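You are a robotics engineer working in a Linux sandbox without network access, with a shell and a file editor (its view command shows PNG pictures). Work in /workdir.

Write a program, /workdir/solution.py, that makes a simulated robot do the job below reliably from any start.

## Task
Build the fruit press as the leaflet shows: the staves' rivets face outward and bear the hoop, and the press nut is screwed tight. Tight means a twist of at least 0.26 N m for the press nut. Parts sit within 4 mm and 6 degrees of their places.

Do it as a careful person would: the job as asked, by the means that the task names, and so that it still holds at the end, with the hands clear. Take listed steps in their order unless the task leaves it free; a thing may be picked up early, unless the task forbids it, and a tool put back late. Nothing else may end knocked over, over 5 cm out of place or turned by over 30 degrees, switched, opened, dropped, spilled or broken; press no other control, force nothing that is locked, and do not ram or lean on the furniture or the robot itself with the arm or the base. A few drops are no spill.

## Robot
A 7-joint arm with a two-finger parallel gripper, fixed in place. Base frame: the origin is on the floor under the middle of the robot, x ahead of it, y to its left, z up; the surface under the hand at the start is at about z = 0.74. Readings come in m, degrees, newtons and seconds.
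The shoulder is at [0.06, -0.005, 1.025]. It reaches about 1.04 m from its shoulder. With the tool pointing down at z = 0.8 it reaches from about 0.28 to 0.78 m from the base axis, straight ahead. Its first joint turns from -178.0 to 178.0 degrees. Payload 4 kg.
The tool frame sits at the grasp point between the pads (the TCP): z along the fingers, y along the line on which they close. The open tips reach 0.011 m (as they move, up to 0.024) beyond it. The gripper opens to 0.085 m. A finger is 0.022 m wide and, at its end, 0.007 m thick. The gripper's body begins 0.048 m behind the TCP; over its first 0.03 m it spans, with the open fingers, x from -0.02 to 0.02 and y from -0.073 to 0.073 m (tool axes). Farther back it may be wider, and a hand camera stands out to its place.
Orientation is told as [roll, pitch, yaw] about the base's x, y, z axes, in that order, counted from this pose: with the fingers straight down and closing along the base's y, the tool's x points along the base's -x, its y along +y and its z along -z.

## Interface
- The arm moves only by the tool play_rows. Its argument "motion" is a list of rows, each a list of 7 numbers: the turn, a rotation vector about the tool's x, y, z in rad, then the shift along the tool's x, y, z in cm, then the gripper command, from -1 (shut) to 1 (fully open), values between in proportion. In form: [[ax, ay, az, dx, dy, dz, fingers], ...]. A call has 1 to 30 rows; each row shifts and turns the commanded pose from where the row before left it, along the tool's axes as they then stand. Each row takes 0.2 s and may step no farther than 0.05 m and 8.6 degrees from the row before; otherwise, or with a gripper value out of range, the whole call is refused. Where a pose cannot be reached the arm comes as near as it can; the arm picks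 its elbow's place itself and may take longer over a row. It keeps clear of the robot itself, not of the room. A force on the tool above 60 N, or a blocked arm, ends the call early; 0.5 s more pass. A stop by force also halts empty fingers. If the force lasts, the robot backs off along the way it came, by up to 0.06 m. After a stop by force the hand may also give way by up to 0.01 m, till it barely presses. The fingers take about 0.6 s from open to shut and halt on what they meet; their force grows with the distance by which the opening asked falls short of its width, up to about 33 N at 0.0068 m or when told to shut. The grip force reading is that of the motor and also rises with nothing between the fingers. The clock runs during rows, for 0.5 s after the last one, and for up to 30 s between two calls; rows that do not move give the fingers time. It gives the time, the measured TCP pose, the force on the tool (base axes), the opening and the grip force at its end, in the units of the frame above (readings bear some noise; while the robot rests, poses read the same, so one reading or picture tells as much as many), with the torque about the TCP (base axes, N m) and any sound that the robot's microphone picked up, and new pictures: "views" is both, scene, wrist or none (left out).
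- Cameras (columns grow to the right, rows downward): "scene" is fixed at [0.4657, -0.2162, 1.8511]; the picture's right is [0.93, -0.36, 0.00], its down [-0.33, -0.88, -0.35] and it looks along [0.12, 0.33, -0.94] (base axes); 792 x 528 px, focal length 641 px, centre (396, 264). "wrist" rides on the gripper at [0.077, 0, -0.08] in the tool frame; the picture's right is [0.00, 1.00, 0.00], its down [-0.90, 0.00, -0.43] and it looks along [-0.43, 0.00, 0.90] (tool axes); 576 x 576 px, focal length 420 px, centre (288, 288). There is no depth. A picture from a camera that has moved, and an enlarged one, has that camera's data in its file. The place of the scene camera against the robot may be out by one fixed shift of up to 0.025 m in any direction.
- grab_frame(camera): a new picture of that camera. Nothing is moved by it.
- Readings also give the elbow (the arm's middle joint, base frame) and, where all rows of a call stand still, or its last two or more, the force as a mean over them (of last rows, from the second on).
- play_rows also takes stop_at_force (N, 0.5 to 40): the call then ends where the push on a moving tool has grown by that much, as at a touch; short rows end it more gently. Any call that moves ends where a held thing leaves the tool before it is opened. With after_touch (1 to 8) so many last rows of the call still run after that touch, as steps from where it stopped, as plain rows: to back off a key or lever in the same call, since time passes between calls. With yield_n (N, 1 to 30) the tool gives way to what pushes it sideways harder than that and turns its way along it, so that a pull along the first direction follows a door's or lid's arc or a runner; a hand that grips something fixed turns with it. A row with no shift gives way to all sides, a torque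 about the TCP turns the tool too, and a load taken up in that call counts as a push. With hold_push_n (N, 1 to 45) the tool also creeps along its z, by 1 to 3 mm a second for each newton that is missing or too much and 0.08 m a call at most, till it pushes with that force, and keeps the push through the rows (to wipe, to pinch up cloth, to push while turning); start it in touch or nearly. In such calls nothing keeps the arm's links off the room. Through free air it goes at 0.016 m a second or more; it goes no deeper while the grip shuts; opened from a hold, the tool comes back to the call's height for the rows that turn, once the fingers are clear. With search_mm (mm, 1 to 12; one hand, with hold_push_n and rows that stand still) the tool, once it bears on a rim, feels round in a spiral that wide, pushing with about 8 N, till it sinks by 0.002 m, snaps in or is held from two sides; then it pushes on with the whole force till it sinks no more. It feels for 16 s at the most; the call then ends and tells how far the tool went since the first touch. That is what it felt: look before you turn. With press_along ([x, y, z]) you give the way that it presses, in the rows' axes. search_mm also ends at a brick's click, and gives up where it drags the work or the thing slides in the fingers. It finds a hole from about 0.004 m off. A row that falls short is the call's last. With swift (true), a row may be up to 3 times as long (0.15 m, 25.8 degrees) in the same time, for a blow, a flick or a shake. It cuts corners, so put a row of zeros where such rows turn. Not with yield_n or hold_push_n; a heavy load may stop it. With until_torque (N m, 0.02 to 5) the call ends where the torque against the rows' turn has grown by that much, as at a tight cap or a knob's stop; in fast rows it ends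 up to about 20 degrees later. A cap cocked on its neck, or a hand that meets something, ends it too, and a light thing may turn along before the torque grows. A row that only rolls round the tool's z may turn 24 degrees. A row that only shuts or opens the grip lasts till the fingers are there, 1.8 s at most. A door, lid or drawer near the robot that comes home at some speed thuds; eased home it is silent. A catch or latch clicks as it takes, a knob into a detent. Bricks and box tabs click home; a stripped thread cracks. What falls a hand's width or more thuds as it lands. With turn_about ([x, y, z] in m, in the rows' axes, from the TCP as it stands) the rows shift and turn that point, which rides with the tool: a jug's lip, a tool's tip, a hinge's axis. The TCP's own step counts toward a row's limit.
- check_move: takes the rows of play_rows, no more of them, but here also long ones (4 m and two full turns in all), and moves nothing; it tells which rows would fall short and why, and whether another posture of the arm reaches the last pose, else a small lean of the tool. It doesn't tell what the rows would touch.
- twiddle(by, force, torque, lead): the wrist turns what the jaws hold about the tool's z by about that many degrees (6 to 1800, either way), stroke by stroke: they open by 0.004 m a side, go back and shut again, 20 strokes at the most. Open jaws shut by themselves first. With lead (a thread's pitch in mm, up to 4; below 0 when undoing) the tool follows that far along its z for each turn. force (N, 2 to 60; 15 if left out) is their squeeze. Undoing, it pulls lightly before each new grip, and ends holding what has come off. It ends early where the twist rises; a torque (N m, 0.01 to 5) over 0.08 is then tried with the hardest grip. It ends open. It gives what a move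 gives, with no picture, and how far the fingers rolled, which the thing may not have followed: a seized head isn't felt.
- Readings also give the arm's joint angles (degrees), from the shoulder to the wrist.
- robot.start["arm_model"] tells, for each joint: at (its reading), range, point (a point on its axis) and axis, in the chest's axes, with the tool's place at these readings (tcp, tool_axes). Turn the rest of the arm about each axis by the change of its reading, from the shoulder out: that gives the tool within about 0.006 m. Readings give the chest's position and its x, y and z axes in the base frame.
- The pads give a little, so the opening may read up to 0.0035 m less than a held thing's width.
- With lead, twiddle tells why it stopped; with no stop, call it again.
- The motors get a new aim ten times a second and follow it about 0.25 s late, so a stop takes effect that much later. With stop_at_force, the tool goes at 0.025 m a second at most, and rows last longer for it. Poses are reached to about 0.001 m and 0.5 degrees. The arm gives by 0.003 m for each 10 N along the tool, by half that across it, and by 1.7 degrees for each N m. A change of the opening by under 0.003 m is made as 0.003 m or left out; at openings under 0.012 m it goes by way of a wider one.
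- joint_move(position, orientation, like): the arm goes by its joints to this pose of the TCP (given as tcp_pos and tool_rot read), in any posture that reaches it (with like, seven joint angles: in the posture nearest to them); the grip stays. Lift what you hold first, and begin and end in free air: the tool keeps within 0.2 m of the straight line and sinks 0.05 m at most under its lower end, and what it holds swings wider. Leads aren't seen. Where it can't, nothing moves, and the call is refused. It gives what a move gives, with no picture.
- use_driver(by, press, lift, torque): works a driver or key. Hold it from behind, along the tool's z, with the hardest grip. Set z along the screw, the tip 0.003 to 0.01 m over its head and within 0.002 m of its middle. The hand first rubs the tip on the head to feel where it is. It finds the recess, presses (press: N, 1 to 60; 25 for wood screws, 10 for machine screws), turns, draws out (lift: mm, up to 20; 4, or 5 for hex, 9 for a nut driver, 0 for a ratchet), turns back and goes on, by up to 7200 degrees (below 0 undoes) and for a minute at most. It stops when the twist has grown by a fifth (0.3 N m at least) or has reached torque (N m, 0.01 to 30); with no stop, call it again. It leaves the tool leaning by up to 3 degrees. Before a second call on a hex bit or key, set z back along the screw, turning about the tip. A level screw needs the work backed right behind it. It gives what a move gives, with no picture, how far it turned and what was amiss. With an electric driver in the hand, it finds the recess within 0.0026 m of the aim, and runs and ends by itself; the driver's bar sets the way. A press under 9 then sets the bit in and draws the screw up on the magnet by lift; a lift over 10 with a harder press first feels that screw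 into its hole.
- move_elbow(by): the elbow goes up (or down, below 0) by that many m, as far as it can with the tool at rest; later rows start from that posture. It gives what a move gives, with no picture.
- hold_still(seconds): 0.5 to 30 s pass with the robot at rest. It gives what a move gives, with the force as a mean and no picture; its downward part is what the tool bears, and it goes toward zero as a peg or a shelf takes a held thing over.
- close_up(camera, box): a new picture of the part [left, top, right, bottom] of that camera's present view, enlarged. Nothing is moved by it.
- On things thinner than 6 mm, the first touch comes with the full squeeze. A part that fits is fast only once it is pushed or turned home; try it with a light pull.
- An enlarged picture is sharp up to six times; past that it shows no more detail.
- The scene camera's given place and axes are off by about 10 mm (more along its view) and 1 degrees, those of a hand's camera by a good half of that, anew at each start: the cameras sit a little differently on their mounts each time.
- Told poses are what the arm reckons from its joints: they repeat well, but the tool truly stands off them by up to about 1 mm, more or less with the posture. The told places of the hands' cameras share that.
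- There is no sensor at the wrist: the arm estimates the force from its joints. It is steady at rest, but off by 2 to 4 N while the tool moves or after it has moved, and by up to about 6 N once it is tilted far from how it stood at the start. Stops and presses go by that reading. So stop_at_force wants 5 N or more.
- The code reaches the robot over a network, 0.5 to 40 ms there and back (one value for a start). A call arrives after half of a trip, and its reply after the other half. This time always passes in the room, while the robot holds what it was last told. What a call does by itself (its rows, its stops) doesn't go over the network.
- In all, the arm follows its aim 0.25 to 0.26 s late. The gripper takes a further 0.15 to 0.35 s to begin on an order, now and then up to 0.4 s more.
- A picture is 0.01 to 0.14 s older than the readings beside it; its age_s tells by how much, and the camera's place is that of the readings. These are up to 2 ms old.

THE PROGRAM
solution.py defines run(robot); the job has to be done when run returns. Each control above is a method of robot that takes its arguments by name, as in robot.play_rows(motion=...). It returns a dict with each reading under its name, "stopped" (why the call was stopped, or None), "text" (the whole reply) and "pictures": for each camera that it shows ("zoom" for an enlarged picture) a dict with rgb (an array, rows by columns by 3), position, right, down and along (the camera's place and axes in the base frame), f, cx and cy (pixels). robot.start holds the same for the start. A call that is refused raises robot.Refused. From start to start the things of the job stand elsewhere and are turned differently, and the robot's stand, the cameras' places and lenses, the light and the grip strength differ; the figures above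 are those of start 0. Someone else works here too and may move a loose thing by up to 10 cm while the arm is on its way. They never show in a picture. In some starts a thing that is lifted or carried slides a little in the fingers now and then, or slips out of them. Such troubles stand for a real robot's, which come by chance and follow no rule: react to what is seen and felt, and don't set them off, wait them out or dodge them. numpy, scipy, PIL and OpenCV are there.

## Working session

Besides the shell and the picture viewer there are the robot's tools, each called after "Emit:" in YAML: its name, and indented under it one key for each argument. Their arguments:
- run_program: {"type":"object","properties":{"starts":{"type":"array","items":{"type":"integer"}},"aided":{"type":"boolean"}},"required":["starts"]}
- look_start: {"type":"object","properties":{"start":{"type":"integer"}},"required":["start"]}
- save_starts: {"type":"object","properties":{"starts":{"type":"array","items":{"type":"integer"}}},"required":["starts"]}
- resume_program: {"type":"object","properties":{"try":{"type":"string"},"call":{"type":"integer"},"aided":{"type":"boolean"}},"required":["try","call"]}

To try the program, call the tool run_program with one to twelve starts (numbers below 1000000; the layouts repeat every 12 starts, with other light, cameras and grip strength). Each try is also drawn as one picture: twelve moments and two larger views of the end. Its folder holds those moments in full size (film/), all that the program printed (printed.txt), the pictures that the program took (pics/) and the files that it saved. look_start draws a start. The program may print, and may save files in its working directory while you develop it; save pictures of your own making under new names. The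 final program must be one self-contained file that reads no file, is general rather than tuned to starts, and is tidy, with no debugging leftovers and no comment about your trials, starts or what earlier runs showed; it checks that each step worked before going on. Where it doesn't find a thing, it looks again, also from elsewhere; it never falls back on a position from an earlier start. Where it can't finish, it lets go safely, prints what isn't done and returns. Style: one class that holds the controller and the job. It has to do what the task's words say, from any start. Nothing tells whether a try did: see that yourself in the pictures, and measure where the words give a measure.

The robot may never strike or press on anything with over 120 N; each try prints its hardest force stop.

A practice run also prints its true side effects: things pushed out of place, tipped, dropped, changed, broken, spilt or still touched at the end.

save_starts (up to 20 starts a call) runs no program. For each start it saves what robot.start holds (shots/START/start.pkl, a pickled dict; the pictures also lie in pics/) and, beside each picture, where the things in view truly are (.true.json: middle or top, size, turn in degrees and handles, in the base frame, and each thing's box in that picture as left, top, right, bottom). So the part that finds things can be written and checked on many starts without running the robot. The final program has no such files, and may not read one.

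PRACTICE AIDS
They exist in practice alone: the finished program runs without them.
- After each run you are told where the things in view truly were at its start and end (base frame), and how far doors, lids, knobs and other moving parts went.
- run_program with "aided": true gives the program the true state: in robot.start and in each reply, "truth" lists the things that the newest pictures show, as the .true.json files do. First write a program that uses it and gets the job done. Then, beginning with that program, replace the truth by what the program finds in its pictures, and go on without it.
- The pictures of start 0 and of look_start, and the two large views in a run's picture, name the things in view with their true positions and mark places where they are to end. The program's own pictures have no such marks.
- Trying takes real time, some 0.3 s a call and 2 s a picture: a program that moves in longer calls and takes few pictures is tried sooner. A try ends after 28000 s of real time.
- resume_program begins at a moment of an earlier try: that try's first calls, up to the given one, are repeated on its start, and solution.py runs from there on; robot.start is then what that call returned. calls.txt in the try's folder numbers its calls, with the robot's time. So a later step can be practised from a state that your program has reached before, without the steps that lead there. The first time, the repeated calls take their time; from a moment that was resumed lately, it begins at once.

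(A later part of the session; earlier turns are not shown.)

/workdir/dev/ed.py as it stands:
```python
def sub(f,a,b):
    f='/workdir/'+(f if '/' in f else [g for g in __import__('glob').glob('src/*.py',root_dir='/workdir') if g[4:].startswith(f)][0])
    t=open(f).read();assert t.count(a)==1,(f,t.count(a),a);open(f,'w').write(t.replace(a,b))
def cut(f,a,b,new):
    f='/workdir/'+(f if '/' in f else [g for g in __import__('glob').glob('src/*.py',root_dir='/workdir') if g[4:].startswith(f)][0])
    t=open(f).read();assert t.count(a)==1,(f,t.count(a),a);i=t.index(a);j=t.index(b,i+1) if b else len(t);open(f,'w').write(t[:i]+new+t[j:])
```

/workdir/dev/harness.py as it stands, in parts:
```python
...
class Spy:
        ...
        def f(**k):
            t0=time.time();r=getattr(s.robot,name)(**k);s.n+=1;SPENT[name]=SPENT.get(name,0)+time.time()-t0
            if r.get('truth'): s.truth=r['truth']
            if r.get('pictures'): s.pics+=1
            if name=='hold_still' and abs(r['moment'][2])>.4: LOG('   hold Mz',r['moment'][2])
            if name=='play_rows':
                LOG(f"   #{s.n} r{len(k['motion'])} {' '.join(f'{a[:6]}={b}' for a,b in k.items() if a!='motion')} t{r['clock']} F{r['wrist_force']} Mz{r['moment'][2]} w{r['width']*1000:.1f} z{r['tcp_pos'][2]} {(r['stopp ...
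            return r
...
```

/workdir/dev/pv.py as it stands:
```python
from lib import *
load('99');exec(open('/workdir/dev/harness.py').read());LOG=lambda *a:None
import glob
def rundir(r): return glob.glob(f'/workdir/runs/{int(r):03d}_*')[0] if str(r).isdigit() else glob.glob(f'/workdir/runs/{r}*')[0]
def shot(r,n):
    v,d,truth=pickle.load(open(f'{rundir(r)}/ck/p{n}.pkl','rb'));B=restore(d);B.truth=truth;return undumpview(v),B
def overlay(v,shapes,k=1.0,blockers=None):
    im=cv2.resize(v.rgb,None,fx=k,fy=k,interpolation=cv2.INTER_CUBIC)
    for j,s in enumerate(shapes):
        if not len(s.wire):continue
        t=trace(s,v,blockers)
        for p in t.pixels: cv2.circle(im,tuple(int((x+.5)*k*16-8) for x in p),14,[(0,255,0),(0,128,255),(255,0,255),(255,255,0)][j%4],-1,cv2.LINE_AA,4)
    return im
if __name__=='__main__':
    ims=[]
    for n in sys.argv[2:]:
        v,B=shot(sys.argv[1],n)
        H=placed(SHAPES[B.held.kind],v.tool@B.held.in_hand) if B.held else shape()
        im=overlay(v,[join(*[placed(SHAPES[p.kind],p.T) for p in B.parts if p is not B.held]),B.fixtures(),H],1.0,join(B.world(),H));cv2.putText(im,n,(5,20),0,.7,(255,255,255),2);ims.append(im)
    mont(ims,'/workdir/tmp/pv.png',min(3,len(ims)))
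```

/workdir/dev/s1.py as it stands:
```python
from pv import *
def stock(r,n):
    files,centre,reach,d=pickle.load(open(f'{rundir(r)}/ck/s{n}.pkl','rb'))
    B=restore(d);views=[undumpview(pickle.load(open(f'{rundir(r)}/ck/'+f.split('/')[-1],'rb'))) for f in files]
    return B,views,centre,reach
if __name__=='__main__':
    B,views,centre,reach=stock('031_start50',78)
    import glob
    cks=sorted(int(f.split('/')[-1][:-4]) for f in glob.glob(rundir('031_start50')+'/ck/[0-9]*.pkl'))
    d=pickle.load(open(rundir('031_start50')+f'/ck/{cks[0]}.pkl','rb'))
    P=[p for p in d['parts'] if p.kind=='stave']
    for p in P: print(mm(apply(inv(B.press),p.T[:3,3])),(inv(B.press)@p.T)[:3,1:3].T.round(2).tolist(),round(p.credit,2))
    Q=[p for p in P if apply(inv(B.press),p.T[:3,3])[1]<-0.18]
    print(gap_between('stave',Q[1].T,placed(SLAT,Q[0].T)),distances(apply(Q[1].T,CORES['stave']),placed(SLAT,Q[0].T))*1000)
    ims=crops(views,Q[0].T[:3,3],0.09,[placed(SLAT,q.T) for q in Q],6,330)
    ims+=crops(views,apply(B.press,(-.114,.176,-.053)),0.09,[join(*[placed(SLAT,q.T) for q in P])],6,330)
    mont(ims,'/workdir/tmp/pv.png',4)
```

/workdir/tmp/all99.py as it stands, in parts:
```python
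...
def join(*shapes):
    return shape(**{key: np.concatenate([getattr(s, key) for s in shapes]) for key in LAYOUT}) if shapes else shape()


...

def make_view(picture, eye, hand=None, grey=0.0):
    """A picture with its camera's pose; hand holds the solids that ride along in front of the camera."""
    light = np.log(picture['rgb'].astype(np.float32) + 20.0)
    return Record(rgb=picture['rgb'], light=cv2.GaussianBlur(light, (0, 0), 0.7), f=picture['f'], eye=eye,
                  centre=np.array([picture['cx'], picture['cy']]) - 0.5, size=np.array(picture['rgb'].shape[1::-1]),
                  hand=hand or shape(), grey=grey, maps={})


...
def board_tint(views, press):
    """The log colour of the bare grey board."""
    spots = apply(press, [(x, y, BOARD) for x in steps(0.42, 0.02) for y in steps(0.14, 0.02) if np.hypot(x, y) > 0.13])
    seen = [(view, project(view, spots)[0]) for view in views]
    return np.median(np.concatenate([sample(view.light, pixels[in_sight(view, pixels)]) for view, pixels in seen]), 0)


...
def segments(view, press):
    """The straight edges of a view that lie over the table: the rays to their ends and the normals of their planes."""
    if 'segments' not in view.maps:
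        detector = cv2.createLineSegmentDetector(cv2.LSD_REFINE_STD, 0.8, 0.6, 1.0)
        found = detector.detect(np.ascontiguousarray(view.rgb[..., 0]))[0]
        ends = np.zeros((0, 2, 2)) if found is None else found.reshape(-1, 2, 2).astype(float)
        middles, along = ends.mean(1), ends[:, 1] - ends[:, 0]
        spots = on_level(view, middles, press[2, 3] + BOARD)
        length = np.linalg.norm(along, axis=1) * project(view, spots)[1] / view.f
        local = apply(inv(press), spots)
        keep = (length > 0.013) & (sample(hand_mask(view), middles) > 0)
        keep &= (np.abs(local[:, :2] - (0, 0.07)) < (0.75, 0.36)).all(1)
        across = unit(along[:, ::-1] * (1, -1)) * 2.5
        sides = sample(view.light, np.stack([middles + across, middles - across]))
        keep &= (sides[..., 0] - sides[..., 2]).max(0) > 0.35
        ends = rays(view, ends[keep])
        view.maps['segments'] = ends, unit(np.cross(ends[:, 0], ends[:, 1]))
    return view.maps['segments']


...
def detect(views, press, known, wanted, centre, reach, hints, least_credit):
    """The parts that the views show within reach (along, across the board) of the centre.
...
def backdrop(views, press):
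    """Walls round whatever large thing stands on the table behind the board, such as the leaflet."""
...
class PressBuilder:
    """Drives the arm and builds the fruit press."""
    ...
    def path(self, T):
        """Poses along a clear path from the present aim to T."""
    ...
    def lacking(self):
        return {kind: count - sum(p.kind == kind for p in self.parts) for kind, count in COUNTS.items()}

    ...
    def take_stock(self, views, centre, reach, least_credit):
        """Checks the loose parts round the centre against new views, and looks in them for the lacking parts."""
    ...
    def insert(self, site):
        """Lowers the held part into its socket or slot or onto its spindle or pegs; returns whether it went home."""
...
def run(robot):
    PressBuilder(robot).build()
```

```bash
cd /workdir && python3 - <<'E'
import sys
sys.path.insert(0,'/workdir/dev')
from ed import *
sub('30',"""def make_view(picture""",'''def unclipped(rgb):
    """The colours of a picture; where the red has run over, it is reckoned from how yellow the spot is."""
    red, green, blue = np.moveaxis(rgb.astype(np.float32), 2, 0)
    likely = green * np.minimum((cv2.blur(green, (3, 3)) / (cv2.blur(blue, (3, 3)) + 1)) ** 0.6, 1.33)
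    return np.dstack([red + np.clip((red - 245) / 8, 0, 1) * np.maximum(likely - red, 0), green, blue])


def make_view(picture''')
sub('30',"np.log(picture['rgb'].astype(np.float32) + 20.0)","np.log(unclipped(picture['rgb']) + 20.0)")
sub('36',"""        found = detector.detect(np.ascontiguousarray(view.rgb[..., 0]))[0]
""","""        red = unclipped(view.rgb)[..., 0]
        found = detector.detect(cv2.convertScaleAbs(red, alpha=255 / max(255, np.percentile(red, 97))))[0]
""")
E
cd dev; cat > s10.py <<'E'
from s1 import *
# s10.py run[:n] : first survey offline, all credits
for a in sys.argv[1:]:
    r,n=a.split(':') if ':' in a else (a,min(int(f.split('/s')[-1][:-4]) for f in glob.glob(rundir(a)+'/ck/s*.pkl')))
    B,views,centre,reach=stock(r,n);g=board_tint(views,B.press)
    for v in views: v.grey=g
    t=time.time();PressBuilder.take_stock(B,views,centre,reach,0.38)
    print(a,round(time.time()-t),' '.join(f"{p.kind[:2]}{p.credit:.2f}{'' if p.sure else '?'}" for p in B.parts),{k:v for k,v in B.lacking().items() if v},flush=True)
    if len(sys.argv)==2: print([np.round(p.T[:3,3],3).tolist() for p in B.parts if p.kind=='stave'],len(backdrop(views,B.press).cloud))
E
python3 s10.py 041_start1204; python3 s10.py 040_start89 040_start87 040_start90
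```

```text
041_start1204 52 pl0.80 bl0.80 st0.76 st0.75? st0.74? dr0.72 st0.71? st0.71? th0.71 pr0.70 wa0.66 st0.63? st0.69 bl0.80 st0.70? st0.69 ho0.59 st0.43? {}
[[0.511, 0.099, 0.759], [0.582, 0.12, 0.776], [0.429, 0.128, 0.755], [0.438, 0.238, 0.759], [0.51, 0.226, 0.759], [0.418, 0.331, 0.755], [0.66, 0.345, 0.781], [0.617, 0.302, 0.76], [0.71, 0.394, 0.795], [0.429, 0.128, 0.762]] 5856
040_start89 45 st0.72? dr0.69 th0.69 bl0.68 bl0.68 pl0.67 st0.67? st0.65? st0.64 st0.64 st0.63? st0.68 pr0.63 st0.61? wa0.60 st0.58? st0.48 ho0.46 {}
040_start87 43 th0.79 st0.78? bl0.76 pl0.75 dr0.74 st0.74? st0.73? bl0.72 st0.71? st0.71? st0.69 st0.71 st0.70? st0.65? wa0.65 st0.64? pr0.59 ho0.54 {}
040_start90 45 st0.76? st0.76? th0.75 st0.75? bl0.75 st0.74? pl0.73 st0.72? st0.71 pr0.70 bl0.68 st0.68? dr0.67 wa0.66 st0.64 st0.60? st0.56? ho0.54 {}
```

```bash
cd /workdir; ls; wc -l src/*.py; ls tmp | grep src_bak
```

```text
data
dev
mont.py
pics
runs
shots
solution.py
src
start0
tmp
    92 src/10_math.py
   104 src/20_shapes.py
   159 src/25_things.py
   212 src/30_vision.py
   128 src/32_search.py
    22 src/34_find.py
   418 src/36_parts.py
    96 src/40_arm.py
   272 src/45_grasps.py
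   381 src/50_class.py
   323 src/55_plan.py
   304 src/60_act.py
   123 src/70_job.py
  2634 total
src_bak1
src_bak10
src_bak11
src_bak12
src_bak13
src_bak14
src_bak2
src_bak3
src_bak4
src_bak5
src_bak6
src_bak7
src_bak8
src_bak9
```

```bash
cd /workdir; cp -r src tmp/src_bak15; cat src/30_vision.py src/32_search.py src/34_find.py
```

```text
# ---------------------------------------------------------------- pictures

def unclipped(rgb):
    """The colours of a picture; where the red has run over, it is reckoned from how yellow the spot is."""
    red, green, blue = np.moveaxis(rgb.astype(np.float32), 2, 0)
    likely = green * np.minimum((cv2.blur(green, (3, 3)) / (cv2.blur(blue, (3, 3)) + 1)) ** 0.6, 1.33)
    return np.dstack([red + np.clip((red - 245) / 8, 0, 1) * np.maximum(likely - red, 0), green, blue])


def make_view(picture, eye, hand=None, grey=0.0):
    """A picture with its camera's pose; hand holds the solids that ride along in front of the camera."""
    light = np.log(unclipped(picture['rgb']) + 20.0)
    return Record(rgb=picture['rgb'], light=cv2.GaussianBlur(light, (0, 0), 0.7), f=picture['f'], eye=eye,
                  centre=np.array([picture['cx'], picture['cy']]) - 0.5, size=np.array(picture['rgb'].shape[1::-1]),
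                  hand=hand or shape(), grey=grey, maps={})


def camera_pose(picture):
    return frame(picture['position'], picture['along'], picture['right'])


def project(view, points):
    local = (np.asarray(points) - view.eye[:3, 3]) @ view.eye[:3, :3]
    depth = np.maximum(local[..., 2], 1e-3)
    return local[..., :2] / depth[..., None] * view.f + view.centre, depth


def rays(view, pixels):
    flat = (np.asarray(pixels, float) - view.centre) / view.f
    return unit(np.concatenate([flat, np.ones(flat.shape[:-1] + (1,))], -1)) @ view.eye[:3, :3].T


def on_level(view, pixels, z):
    d = rays(view, pixels)
    return view.eye[:3, 3] + d * ((z - view.eye[2, 3]) / np.minimum(d[..., 2], -1e-3))[..., None]


def within(view, pixels, margin=2):
    return ((pixels >= margin) & (pixels <= view.size - 1 - margin)).all(-1)


def zoom_box(view, point, radius):
    """The square of a picture that holds a ball of this radius round the point."""
    pixel, depth = project(view, point)
    half = int(np.clip(radius * view.f / depth, 50, view.size.min() // 2))
    u, v = np.clip(np.round(pixel), half, view.size - half)
    return [int(u - half), int(v - half), int(u + half), int(v + half)]


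def sample(image, pixels):
    flat = np.asarray(pixels, np.float32).reshape(-1, 2)
    grid = np.pad(flat, ((0, -len(flat) % 256 or 256), (0, 0))).reshape(-1, 256, 2)
    values = cv2.remap(image, grid, None, cv2.INTER_LINEAR, borderMode=cv2.BORDER_REPLICATE)
    return values.reshape((-1,) + image.shape[2:])[:len(flat)].reshape(np.shape(pixels)[:-1] + image.shape[2:])


def hidden(points, eye, solids, skin=0.5 * MM):
    """Which points have one of the solids, less its outer skin, between them and the eye."""
    out = np.zeros(len(points), bool)
    if not len(points):
        return out
    d = points - eye
    axis = unit(d.mean(0))
    cone, depth = np.arccos(np.clip(unit(d) @ axis, -1, 1)).max(), np.linalg.norm(d, axis=1).max()

    def in_line(centres, radii):
        far = np.linalg.norm(centres - eye, axis=1)
        off = np.arccos(np.clip((centres - eye) @ axis / far, -1, 1))
        return (far - radii < depth) & ((far < radii) | (off < cone + np.arcsin(np.minimum(radii / far, 1))))

    boxes = solids.boxes[in_line(solids.boxes[:, :3], np.linalg.norm(solids.boxes[:, 12:], axis=1))]
    if len(boxes):
        axes, half = boxes[:, 3:12].reshape(-1, 3, 3), boxes[:, 12:, None] - skin
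        start = axes @ (eye - boxes[:, :3])[:, :, None]
        along = axes @ d.T + 1e-12
        a, b = (-half - start) / along, (half - start) / along
        out |= (np.maximum(np.minimum(a, b).max(1), 0) < np.minimum(np.maximum(a, b).min(1), 1)).any(0)
    for drum in solids.drums[in_line(solids.drums[:, :3], np.linalg.norm(solids.drums[:, 6:], axis=1))]:
        start, z, half, radius = eye - drum[:3], drum[3:6], drum[6] - skin, drum[7] - skin
        sz, dz = start @ z, d @ z + 1e-12
        a, b, c = dot(d, d) - dz * dz + 1e-12, d @ start - sz * dz, start @ start - sz * sz - radius * radius
        root = np.sqrt(np.maximum(b * b - a * c, 0))
        t0, t1 = (-half - sz) / dz, (half - sz) / dz
        enter, leave = np.maximum((-b - root) / a, np.minimum(t0, t1)), np.minimum((-b + root) / a, np.maximum(t0, t1))
        out |= np.maximum(enter, 0) < np.minimum(leave, 1)
    return out


def outline(s, eye):
    """The edge points of a shape that face the eye, their tangents, and the way to an edge's brighter side if known."""
    p, t, n1, n2, rounding = s.wire[:, :3], s.wire[:, 3:6], s.wire[:, 6:9], s.wire[:, 9:12], s.wire[:, 12:]
    look = unit(eye - p)
    f1, f2 = dot(look, n1), dot(look, n2)
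    crease = np.minimum(f1, f2) > 0.08
    side = unit(np.cross(t, look))
    side *= np.sign(dot(side, n1 + n2))[:, None]
    bulge = np.where(crease[:, None], unit(n1 + n2), side)
    higher = (n1[:, 2] - n2[:, 2]) * crease
    brighter = (n1 - n2) * (np.sign(higher) * (np.abs(higher) > 0.5))[:, None]
    keep = np.maximum(f1, f2) > 0.12
    points, tangents = [(p + rounding * bulge)[keep]], [t[keep]]
    for rod in s.rods:
        length = np.linalg.norm(rod[3:6] - rod[:3])
        axis, count = (rod[3:6] - rod[:3]) / length, max(2, int(length / (5 * MM)))
        off = eye - rod[:3] - axis * ((eye - rod[:3]) @ axis)
        if np.linalg.norm(off) > max(1.2 * rod[6], 0.2 * np.linalg.norm(eye - rod[:3])):
            near = rod[6] / np.linalg.norm(off)
            for sign in (-1, 1):
                out = unit(off) * near + sign * np.cross(axis, unit(off)) * np.sqrt(1 - near * near)
                points.append(rod[:3] + rod[6] * out + np.outer((np.arange(count) + 0.5) / count * length, axis))
                tangents.append(np.tile(axis, (count, 1)))
    for ball in s.balls:
        axes = frame(ball[:3], eye - ball[:3], (0.3, 0.5, 0.01))[:3, :3]
        radial = np.array([axes @ bearing(a) for a in np.arange(12) * np.pi / 6])
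        points.append(ball[:3] + ball[3] * radial)
        tangents.append(np.cross(axes[:, 2], radial))
    points, tangents = np.concatenate(points), np.concatenate(tangents)
    return points, tangents, np.pad(brighter[keep], ((0, len(points) - keep.sum()), (0, 0)))


def trace(s, view, blockers=None):
    """Where the visible edges of a placed shape lie in a view."""
    eye = view.eye[:3, 3]
    points, tangents, brighter = outline(s, eye)
    pixels, depth = project(view, points)
    keep = within(view, pixels, 4) & (depth > 0.03)
    keep[keep] = ~hidden(points[keep], eye, s)
    keep[keep] = ~hidden(points[keep], eye, view.hand, -2 * MM)
    if blockers is not None:
        keep[keep] = ~hidden(points[keep], eye, blockers)
    points, pixels, depth = points[keep], pixels[keep], depth[keep]
    along = unit(project(view, points + tangents[keep] * 1e-4)[0] - pixels)
    across = np.c_[-along[:, 1], along[:, 0]]
    sign = np.sign(np.round(dot(project(view, points + brighter[keep] * 1e-3)[0] - pixels, across), 6))
    return Record(points=points, pixels=pixels, along=along, across=across, sign=sign, scale=view.f / depth)


def edge_profiles(view, t, offsets):
    """Edge strength (0 to 1) across each traced point, at offsets given in pixels."""
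    span = np.clip(0.8 * MM * t.scale, 1.0, 3.0)[:, None]
    steps = np.r_[offsets[0] - 1, offsets, offsets[-1] + 1]
    centre = t.pixels[:, None] + t.across[:, None] * steps[None, :, None]
    strips = sample(view.light, np.stack([centre + (t.along * span * k)[:, None] for k in (-2, -1, 0, 1, 2)]))
    slopes = strips[:, :, 2:] - strips[:, :, :-2]
    slope = slopes.mean(0)
    grey = slope.mean(-1)
    size = np.sqrt(grey ** 2 + 4 * slope.var(-1)) - 0.5 * slopes.mean(-1).std(0)
    size = np.maximum(size, 0) * np.where(grey * t.sign[:, None] < 0, 0.4, 1.0)
    return size / (size + 0.06)


def nearest_edges(view, t, reach):
    """For each traced point: how far across it (m) the likeliest edge lies, and how clear that edge is."""
    width = max(2.5, reach * np.median(t.scale))
    offsets = np.arange(-int(width) - 2, int(width) + 3, dtype=float)
    strength = edge_profiles(view, t, offsets)
    middle = strength[:, 1:-1]
    peaks = middle * (middle >= strength[:, :-2]) * (middle > strength[:, 2:])
    best = np.argmax(peaks * np.exp(-0.5 * (offsets[1:-1] / width) ** 2), 1)
    rows = np.arange(len(best))
    left, top, right = (strength[rows, best + k] / (1 - strength[rows, best + k]) for k in range(3))
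    fine = np.clip(0.5 * (right - left) / np.maximum(2 * top - left - right, 1e-6), -0.5, 0.5)
    return (offsets[best + 1] + fine) / t.scale, peaks[rows, best]


def ways_across(view, t):
    """The directions in space in which a shift moves each traced point across its edge."""
    return np.c_[t.across, -dot(t.across, (t.pixels - view.centre) / view.f)] @ view.eye[:3, :3].T


def edge_pulls(s, view, reach, blockers=None):
    """Traced points, the world directions in which their edges were found, the distances and the edges' clearness."""
    t = trace(s, view, blockers)
    if len(t.points) < 3:
        return np.zeros((0, 3)), np.zeros((0, 3)), np.zeros(0), np.zeros(0)
    return t.points, ways_across(view, t), *nearest_edges(view, t, reach)


def robust_solve(J, misses, weights, stiffness, target, scale):
    """Least squares with a pull of each unknown toward its target; misses beyond the scale count less and less."""
    x = np.zeros(J.shape[1])
    for width in (2 * scale, scale, scale, scale):
        w = weights / (1 + ((misses - J @ x) / width) ** 2) ** 2 / scale ** 2
        x = np.linalg.solve((J.T * w) @ J + np.diag(stiffness), J.T @ (w * misses) + stiffness * target)
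    return x


def fit(s, T, views, reaches=(3, 2, 1.2, 0.8), blockers=None, give=(0.3, 0.3, 0.3, 0.02, 0.02, 0.02), slack=0.3 * MM):
    """Moves a shape from the pose T till its edges lie on those of the views.

    reaches: how far (mm) each round looks for edges; give: how freely it turns about and shifts along x, y, z;
    slack: how far each camera's place may be out. Returns the pose and the share of the edges that were found."""
    start, found = T, 0.0
    s = only(s, 'wire', 'rods', 'balls', 'boxes', 'drums')
    for reach in reaches:
        here = placed(s, T)
        pulls = [p for p in (edge_pulls(here, view, reach * MM, blockers) for view in views) if len(p[0])]
        if not pulls:
            return T, 0.0
        points, ways, misses, clear = (np.concatenate(column) for column in zip(*pulls))
        owner = np.repeat(np.arange(len(pulls)), [len(p[0]) for p in pulls])
        shifts = np.zeros((len(points), len(pulls), 3))
        shifts[np.arange(len(points)), owner] = ways
        J = np.c_[np.cross(points - T[:3, 3], ways), ways, shifts.reshape(len(points), -1)]
        back = np.r_[rotvec(start[:3, :3] @ T[:3, :3].T), start[:3, 3] - T[:3, 3], np.zeros(3 * len(pulls))]
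        stiffness = np.r_[give, [slack] * 3 * len(pulls)] ** -2.0
        x = robust_solve(J, misses, clear ** 2, stiffness, back, 0.5 * reach * MM)
        T = nudged(T, x[:6])
        found = np.mean(np.minimum(clear / 0.5, 1) * np.exp(-0.5 * ((misses - J @ x) / (0.6 * MM)) ** 2))
    return T, found


def hand_mask(view):
    """True where the hand does not cover the picture."""
    if 'free' not in view.maps:
        grid = np.stack(np.meshgrid(np.arange(3, view.size[0], 6), np.arange(3, view.size[1], 6)), -1)
        covered = hidden(view.eye[:3, 3] + 3.0 * rays(view, grid).reshape(-1, 3), view.eye[:3, 3], view.hand, -2 * MM)
        covered = cv2.dilate(covered.reshape(grid.shape[:2]).astype(np.uint8), np.ones((3, 3), np.uint8))
        view.maps['free'] = cv2.resize(1 - covered, tuple(view.size), interpolation=cv2.INTER_NEAREST)
    return view.maps['free']


def edge_field(view, blur):
    """Thinned edges as (cos, sin) of twice their normal's angle, weighted by clearness and spread by blur pixels."""
    if 'edges' not in view.maps:
        smooth = cv2.GaussianBlur(view.light, (0, 0), 0.6)
        grey = smooth.mean(2, keepdims=True)
        channels = np.concatenate([grey, 1.15 * (smooth - grey)], 2)
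        gx, gy = (cv2.Sobel(channels, cv2.CV_32F, *order, scale=0.25) for order in ((1, 0), (0, 1)))
        field = cv2.GaussianBlur(np.stack([dot(gx, gx) - dot(gy, gy), 2 * dot(gx, gy)], -1), (0, 0), 0.7)
        size = np.sqrt(np.hypot(field[..., 0], field[..., 1]))
        angle = np.arctan2(field[..., 1], field[..., 0]) / 2
        grid = np.stack(np.meshgrid(*[np.arange(n, dtype=np.float32) for n in view.size]), -1)
        step = np.stack([np.cos(angle), np.sin(angle)], -1)
        ridge = (size >= sample(size, grid + step)) & (size > sample(size, grid - step))
        clear = np.maximum(size - 1.5 * np.median(size), 0)
        weight = ridge * hand_mask(view) * clear / (clear + 0.03) / np.abs(step).max(-1) / (size ** 2 + 1e-9)
        view.maps['edges'] = (field * weight[..., None]).astype(np.float16)
    blur = max(1, round(blur))
    if blur not in view.maps:
        field = cv2.GaussianBlur(view.maps['edges'].astype(np.float32), (0, 0), blur) * np.float32(2.5 * blur)
        view.maps[blur] = field / np.maximum(np.hypot(field[..., :1], field[..., 1:]), 1)
    return view.maps[blur]


def support(view, points, tangents, tolerance):
    """How well an edge of the picture runs through each point along its tangent (0 to 1), and whether it is in view."""
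    pixels, depth = project(view, points)
    along = project(view, points + tangents * 1e-3)[0] - pixels
    seen = within(view, pixels) & (sample(hand_mask(view), pixels) > 0)
    if not seen.any():
        return np.zeros(seen.shape), seen
    field = sample(edge_field(view, tolerance * view.f / np.median(depth[seen][::7])), pixels)
    x, y = along[..., 0], along[..., 1]
    agree = np.maximum(field[..., 0] * (y * y - x * x) - field[..., 1] * 2 * x * y, 0) / (x * x + y * y + 1e-12)
    return seen * agree ** 3 / (dot(field, field) + 1e-6), seen


def rate(s, T, views, twists, tolerance, blockers=None, samples=70):
    """Edge support of a shape at T nudged by each of the twists."""
    here = placed(only(s, 'wire', 'rods', 'balls', 'boxes', 'drums'), T)
    turns = Rotation.from_rotvec(twists[:, :3]).as_matrix().transpose(0, 2, 1)
    total, count = np.zeros(len(twists)), np.full(len(twists), 10.0)
    for view in views:
        eye = view.eye[:3, 3]
        points, tangents, _ = outline(here, eye)
        keep = ~hidden(points, eye, here)
        if blockers is not None:
            keep[keep] = ~hidden(points[keep], eye, blockers)
        keep = np.flatnonzero(keep)[::max(1, keep.sum() // samples)]
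        if len(keep):
            moved = (points[keep] - T[:3, 3]) @ turns + T[:3, 3] + twists[:, None, 3:]
            value, seen = support(view, moved, tangents[keep] @ turns, tolerance)
            total, count = total + value.sum(1), count + seen.sum(1)
    return total / count


def twist_grid(rx=(0,), ry=(0,), rz=(0,), x=(0,), y=(0,), z=(0,)):
    return np.stack(np.meshgrid(rx, ry, rz, x, y, z), -1).reshape(-1, 6).astype(float)


def best_of(s, T, views, twists, tolerance, blockers=None):
    batches = (twists[i:i + 4000] for i in range(0, len(twists), 4000))
    scores = np.concatenate([rate(s, T, views, batch, tolerance, blockers) for batch in batches])
    return nudged(T, twists[np.argmax(scores)]), scores.max()


def steps(limit, step):
    return np.arange(-round(limit / step), round(limit / step) + 1) * step


LEVEL = (1e-5, 1e-5, 0.3, 0.02, 0.02, 0.02)


def find_ring(view, T, radius):
    """The socket ring's pose in one view, up to a tenth of a turn, searched for within a radius of T."""
    coarse = join(rim(98.5, -6, step=14), rim(72, 0, step=14), rim(53.5, 0, step=14))
    shifts = twist_grid(x=steps(radius, 0.004), y=steps(radius, 0.004), z=steps(0.015, 0.015))
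    T, _ = best_of(coarse, T, [view], shifts, 0.003)
    toward = unit(view.eye[:3, 3] - T[:3, 3])
    twists = twist_grid(rz=rad(steps(18, 3)), x=steps(0.006, 0.002), y=steps(0.006, 0.002), z=steps(0.024, 0.006))
    twists[:, 3:] += np.outer(twists[:, 5], toward - Z)
    T, _ = best_of(RING, T, [view], twists, 0.0012)
    return fit(RING, T, [view], (2, 1.5, 1.2, 1.0, 0.8, 0.8), give=(0.02, 0.02) + LEVEL[2:], slack=1e-6)


def calibrate(s, T, views, mount, reaches):
    """Finds the camera's true mount on the hand and the level pose T of a shape that all the views show."""
    for reach in reaches:
        here, rows, misses, weights = placed(s, T), [], [], []
        for i, view in enumerate(views):
            view.eye = view.tool @ mount
            points, ways, miss, clear = edge_pulls(here, view, reach * MM)
            shifts = np.zeros((len(points), len(views), 3))
            shifts[:, i] = ways
            axes = view.eye[:3, :3]
            rows.append(np.c_[np.cross(points - T[:3, 3], ways), ways,
                              -np.cross(points - view.eye[:3, 3], ways) @ axes, -ways @ axes,
                              shifts.reshape(len(points), 3 * len(views))])
            misses.append(miss)
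            weights.append(clear ** 2)
        stiffness = np.r_[LEVEL, [0.02] * 3, [0.01] * 3, [0.25 * MM] * 3 * len(views)] ** -2.0
        x = robust_solve(*map(np.concatenate, (rows, misses, weights)), stiffness, 0, 0.5 * reach * MM)
        T, mount = nudged(T, x[:6]), mount @ nudged(np.eye(4), x[6:12])
    for view in views:
        view.eye = view.tool @ mount
        view.maps.clear()
    return T, mount


def rough_mount(views, rings, mount):
    """The mount under which the ring, found in each view alone, comes to lie in one place; and that place."""
    rows = [np.c_[np.eye(3), -view.eye[:3, :3]] for view in views]
    prior = np.c_[np.zeros((3, 3)), 0.05 * np.eye(3)]
    places = np.concatenate([ring[:3, 3] for ring in rings] + [np.zeros(3)])
    x = np.linalg.lstsq(np.concatenate(rows + [prior]), places, rcond=None)[0]
    yaw = np.angle(sum(np.exp(10j * heading(ring[:3, 0])) for ring in rings)) / 10
    return pose(x[:3]) @ turn(Z, yaw), mount @ shift(*x[3:])


# ---------------------------------------------------------------- finding things

TABLE_GUESS = 0.74


def red_places(view, z):
    """Middles of the red patches in a view, taken to be at the height z, the largest first."""
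    red, green, _ = np.moveaxis(view.light, 2, 0)
    mask = cv2.morphologyEx((red - green > 0.62).astype(np.uint8), cv2.MORPH_CLOSE, np.ones((9, 9), np.uint8))
    _, _, stats, middles = cv2.connectedComponentsWithStats(mask)
    places = [on_level(view, middles[i], z) for i in np.argsort(-stats[:, 4]) if i and stats[i, 4] > 100]
    return [p for p in places if 0.35 < np.hypot(p[0], p[1]) < 0.85][:3]


def unexplored(press):
    """A lid over all that may stand about before it has been looked at: high beyond the board, low over it."""
    away = heading(press[:3, 3])
    spots = np.array([(x, y) for x in steps(0.45, 0.015) for y in steps(0.7, 0.015)])
    height = np.where(spots[:, 0] > 0.2, 0.3, 0.13) + TABLE
    return shape(cloud=apply(pose(press[:3, 3]) @ turn(Z, away), np.c_[spots, height]))
```

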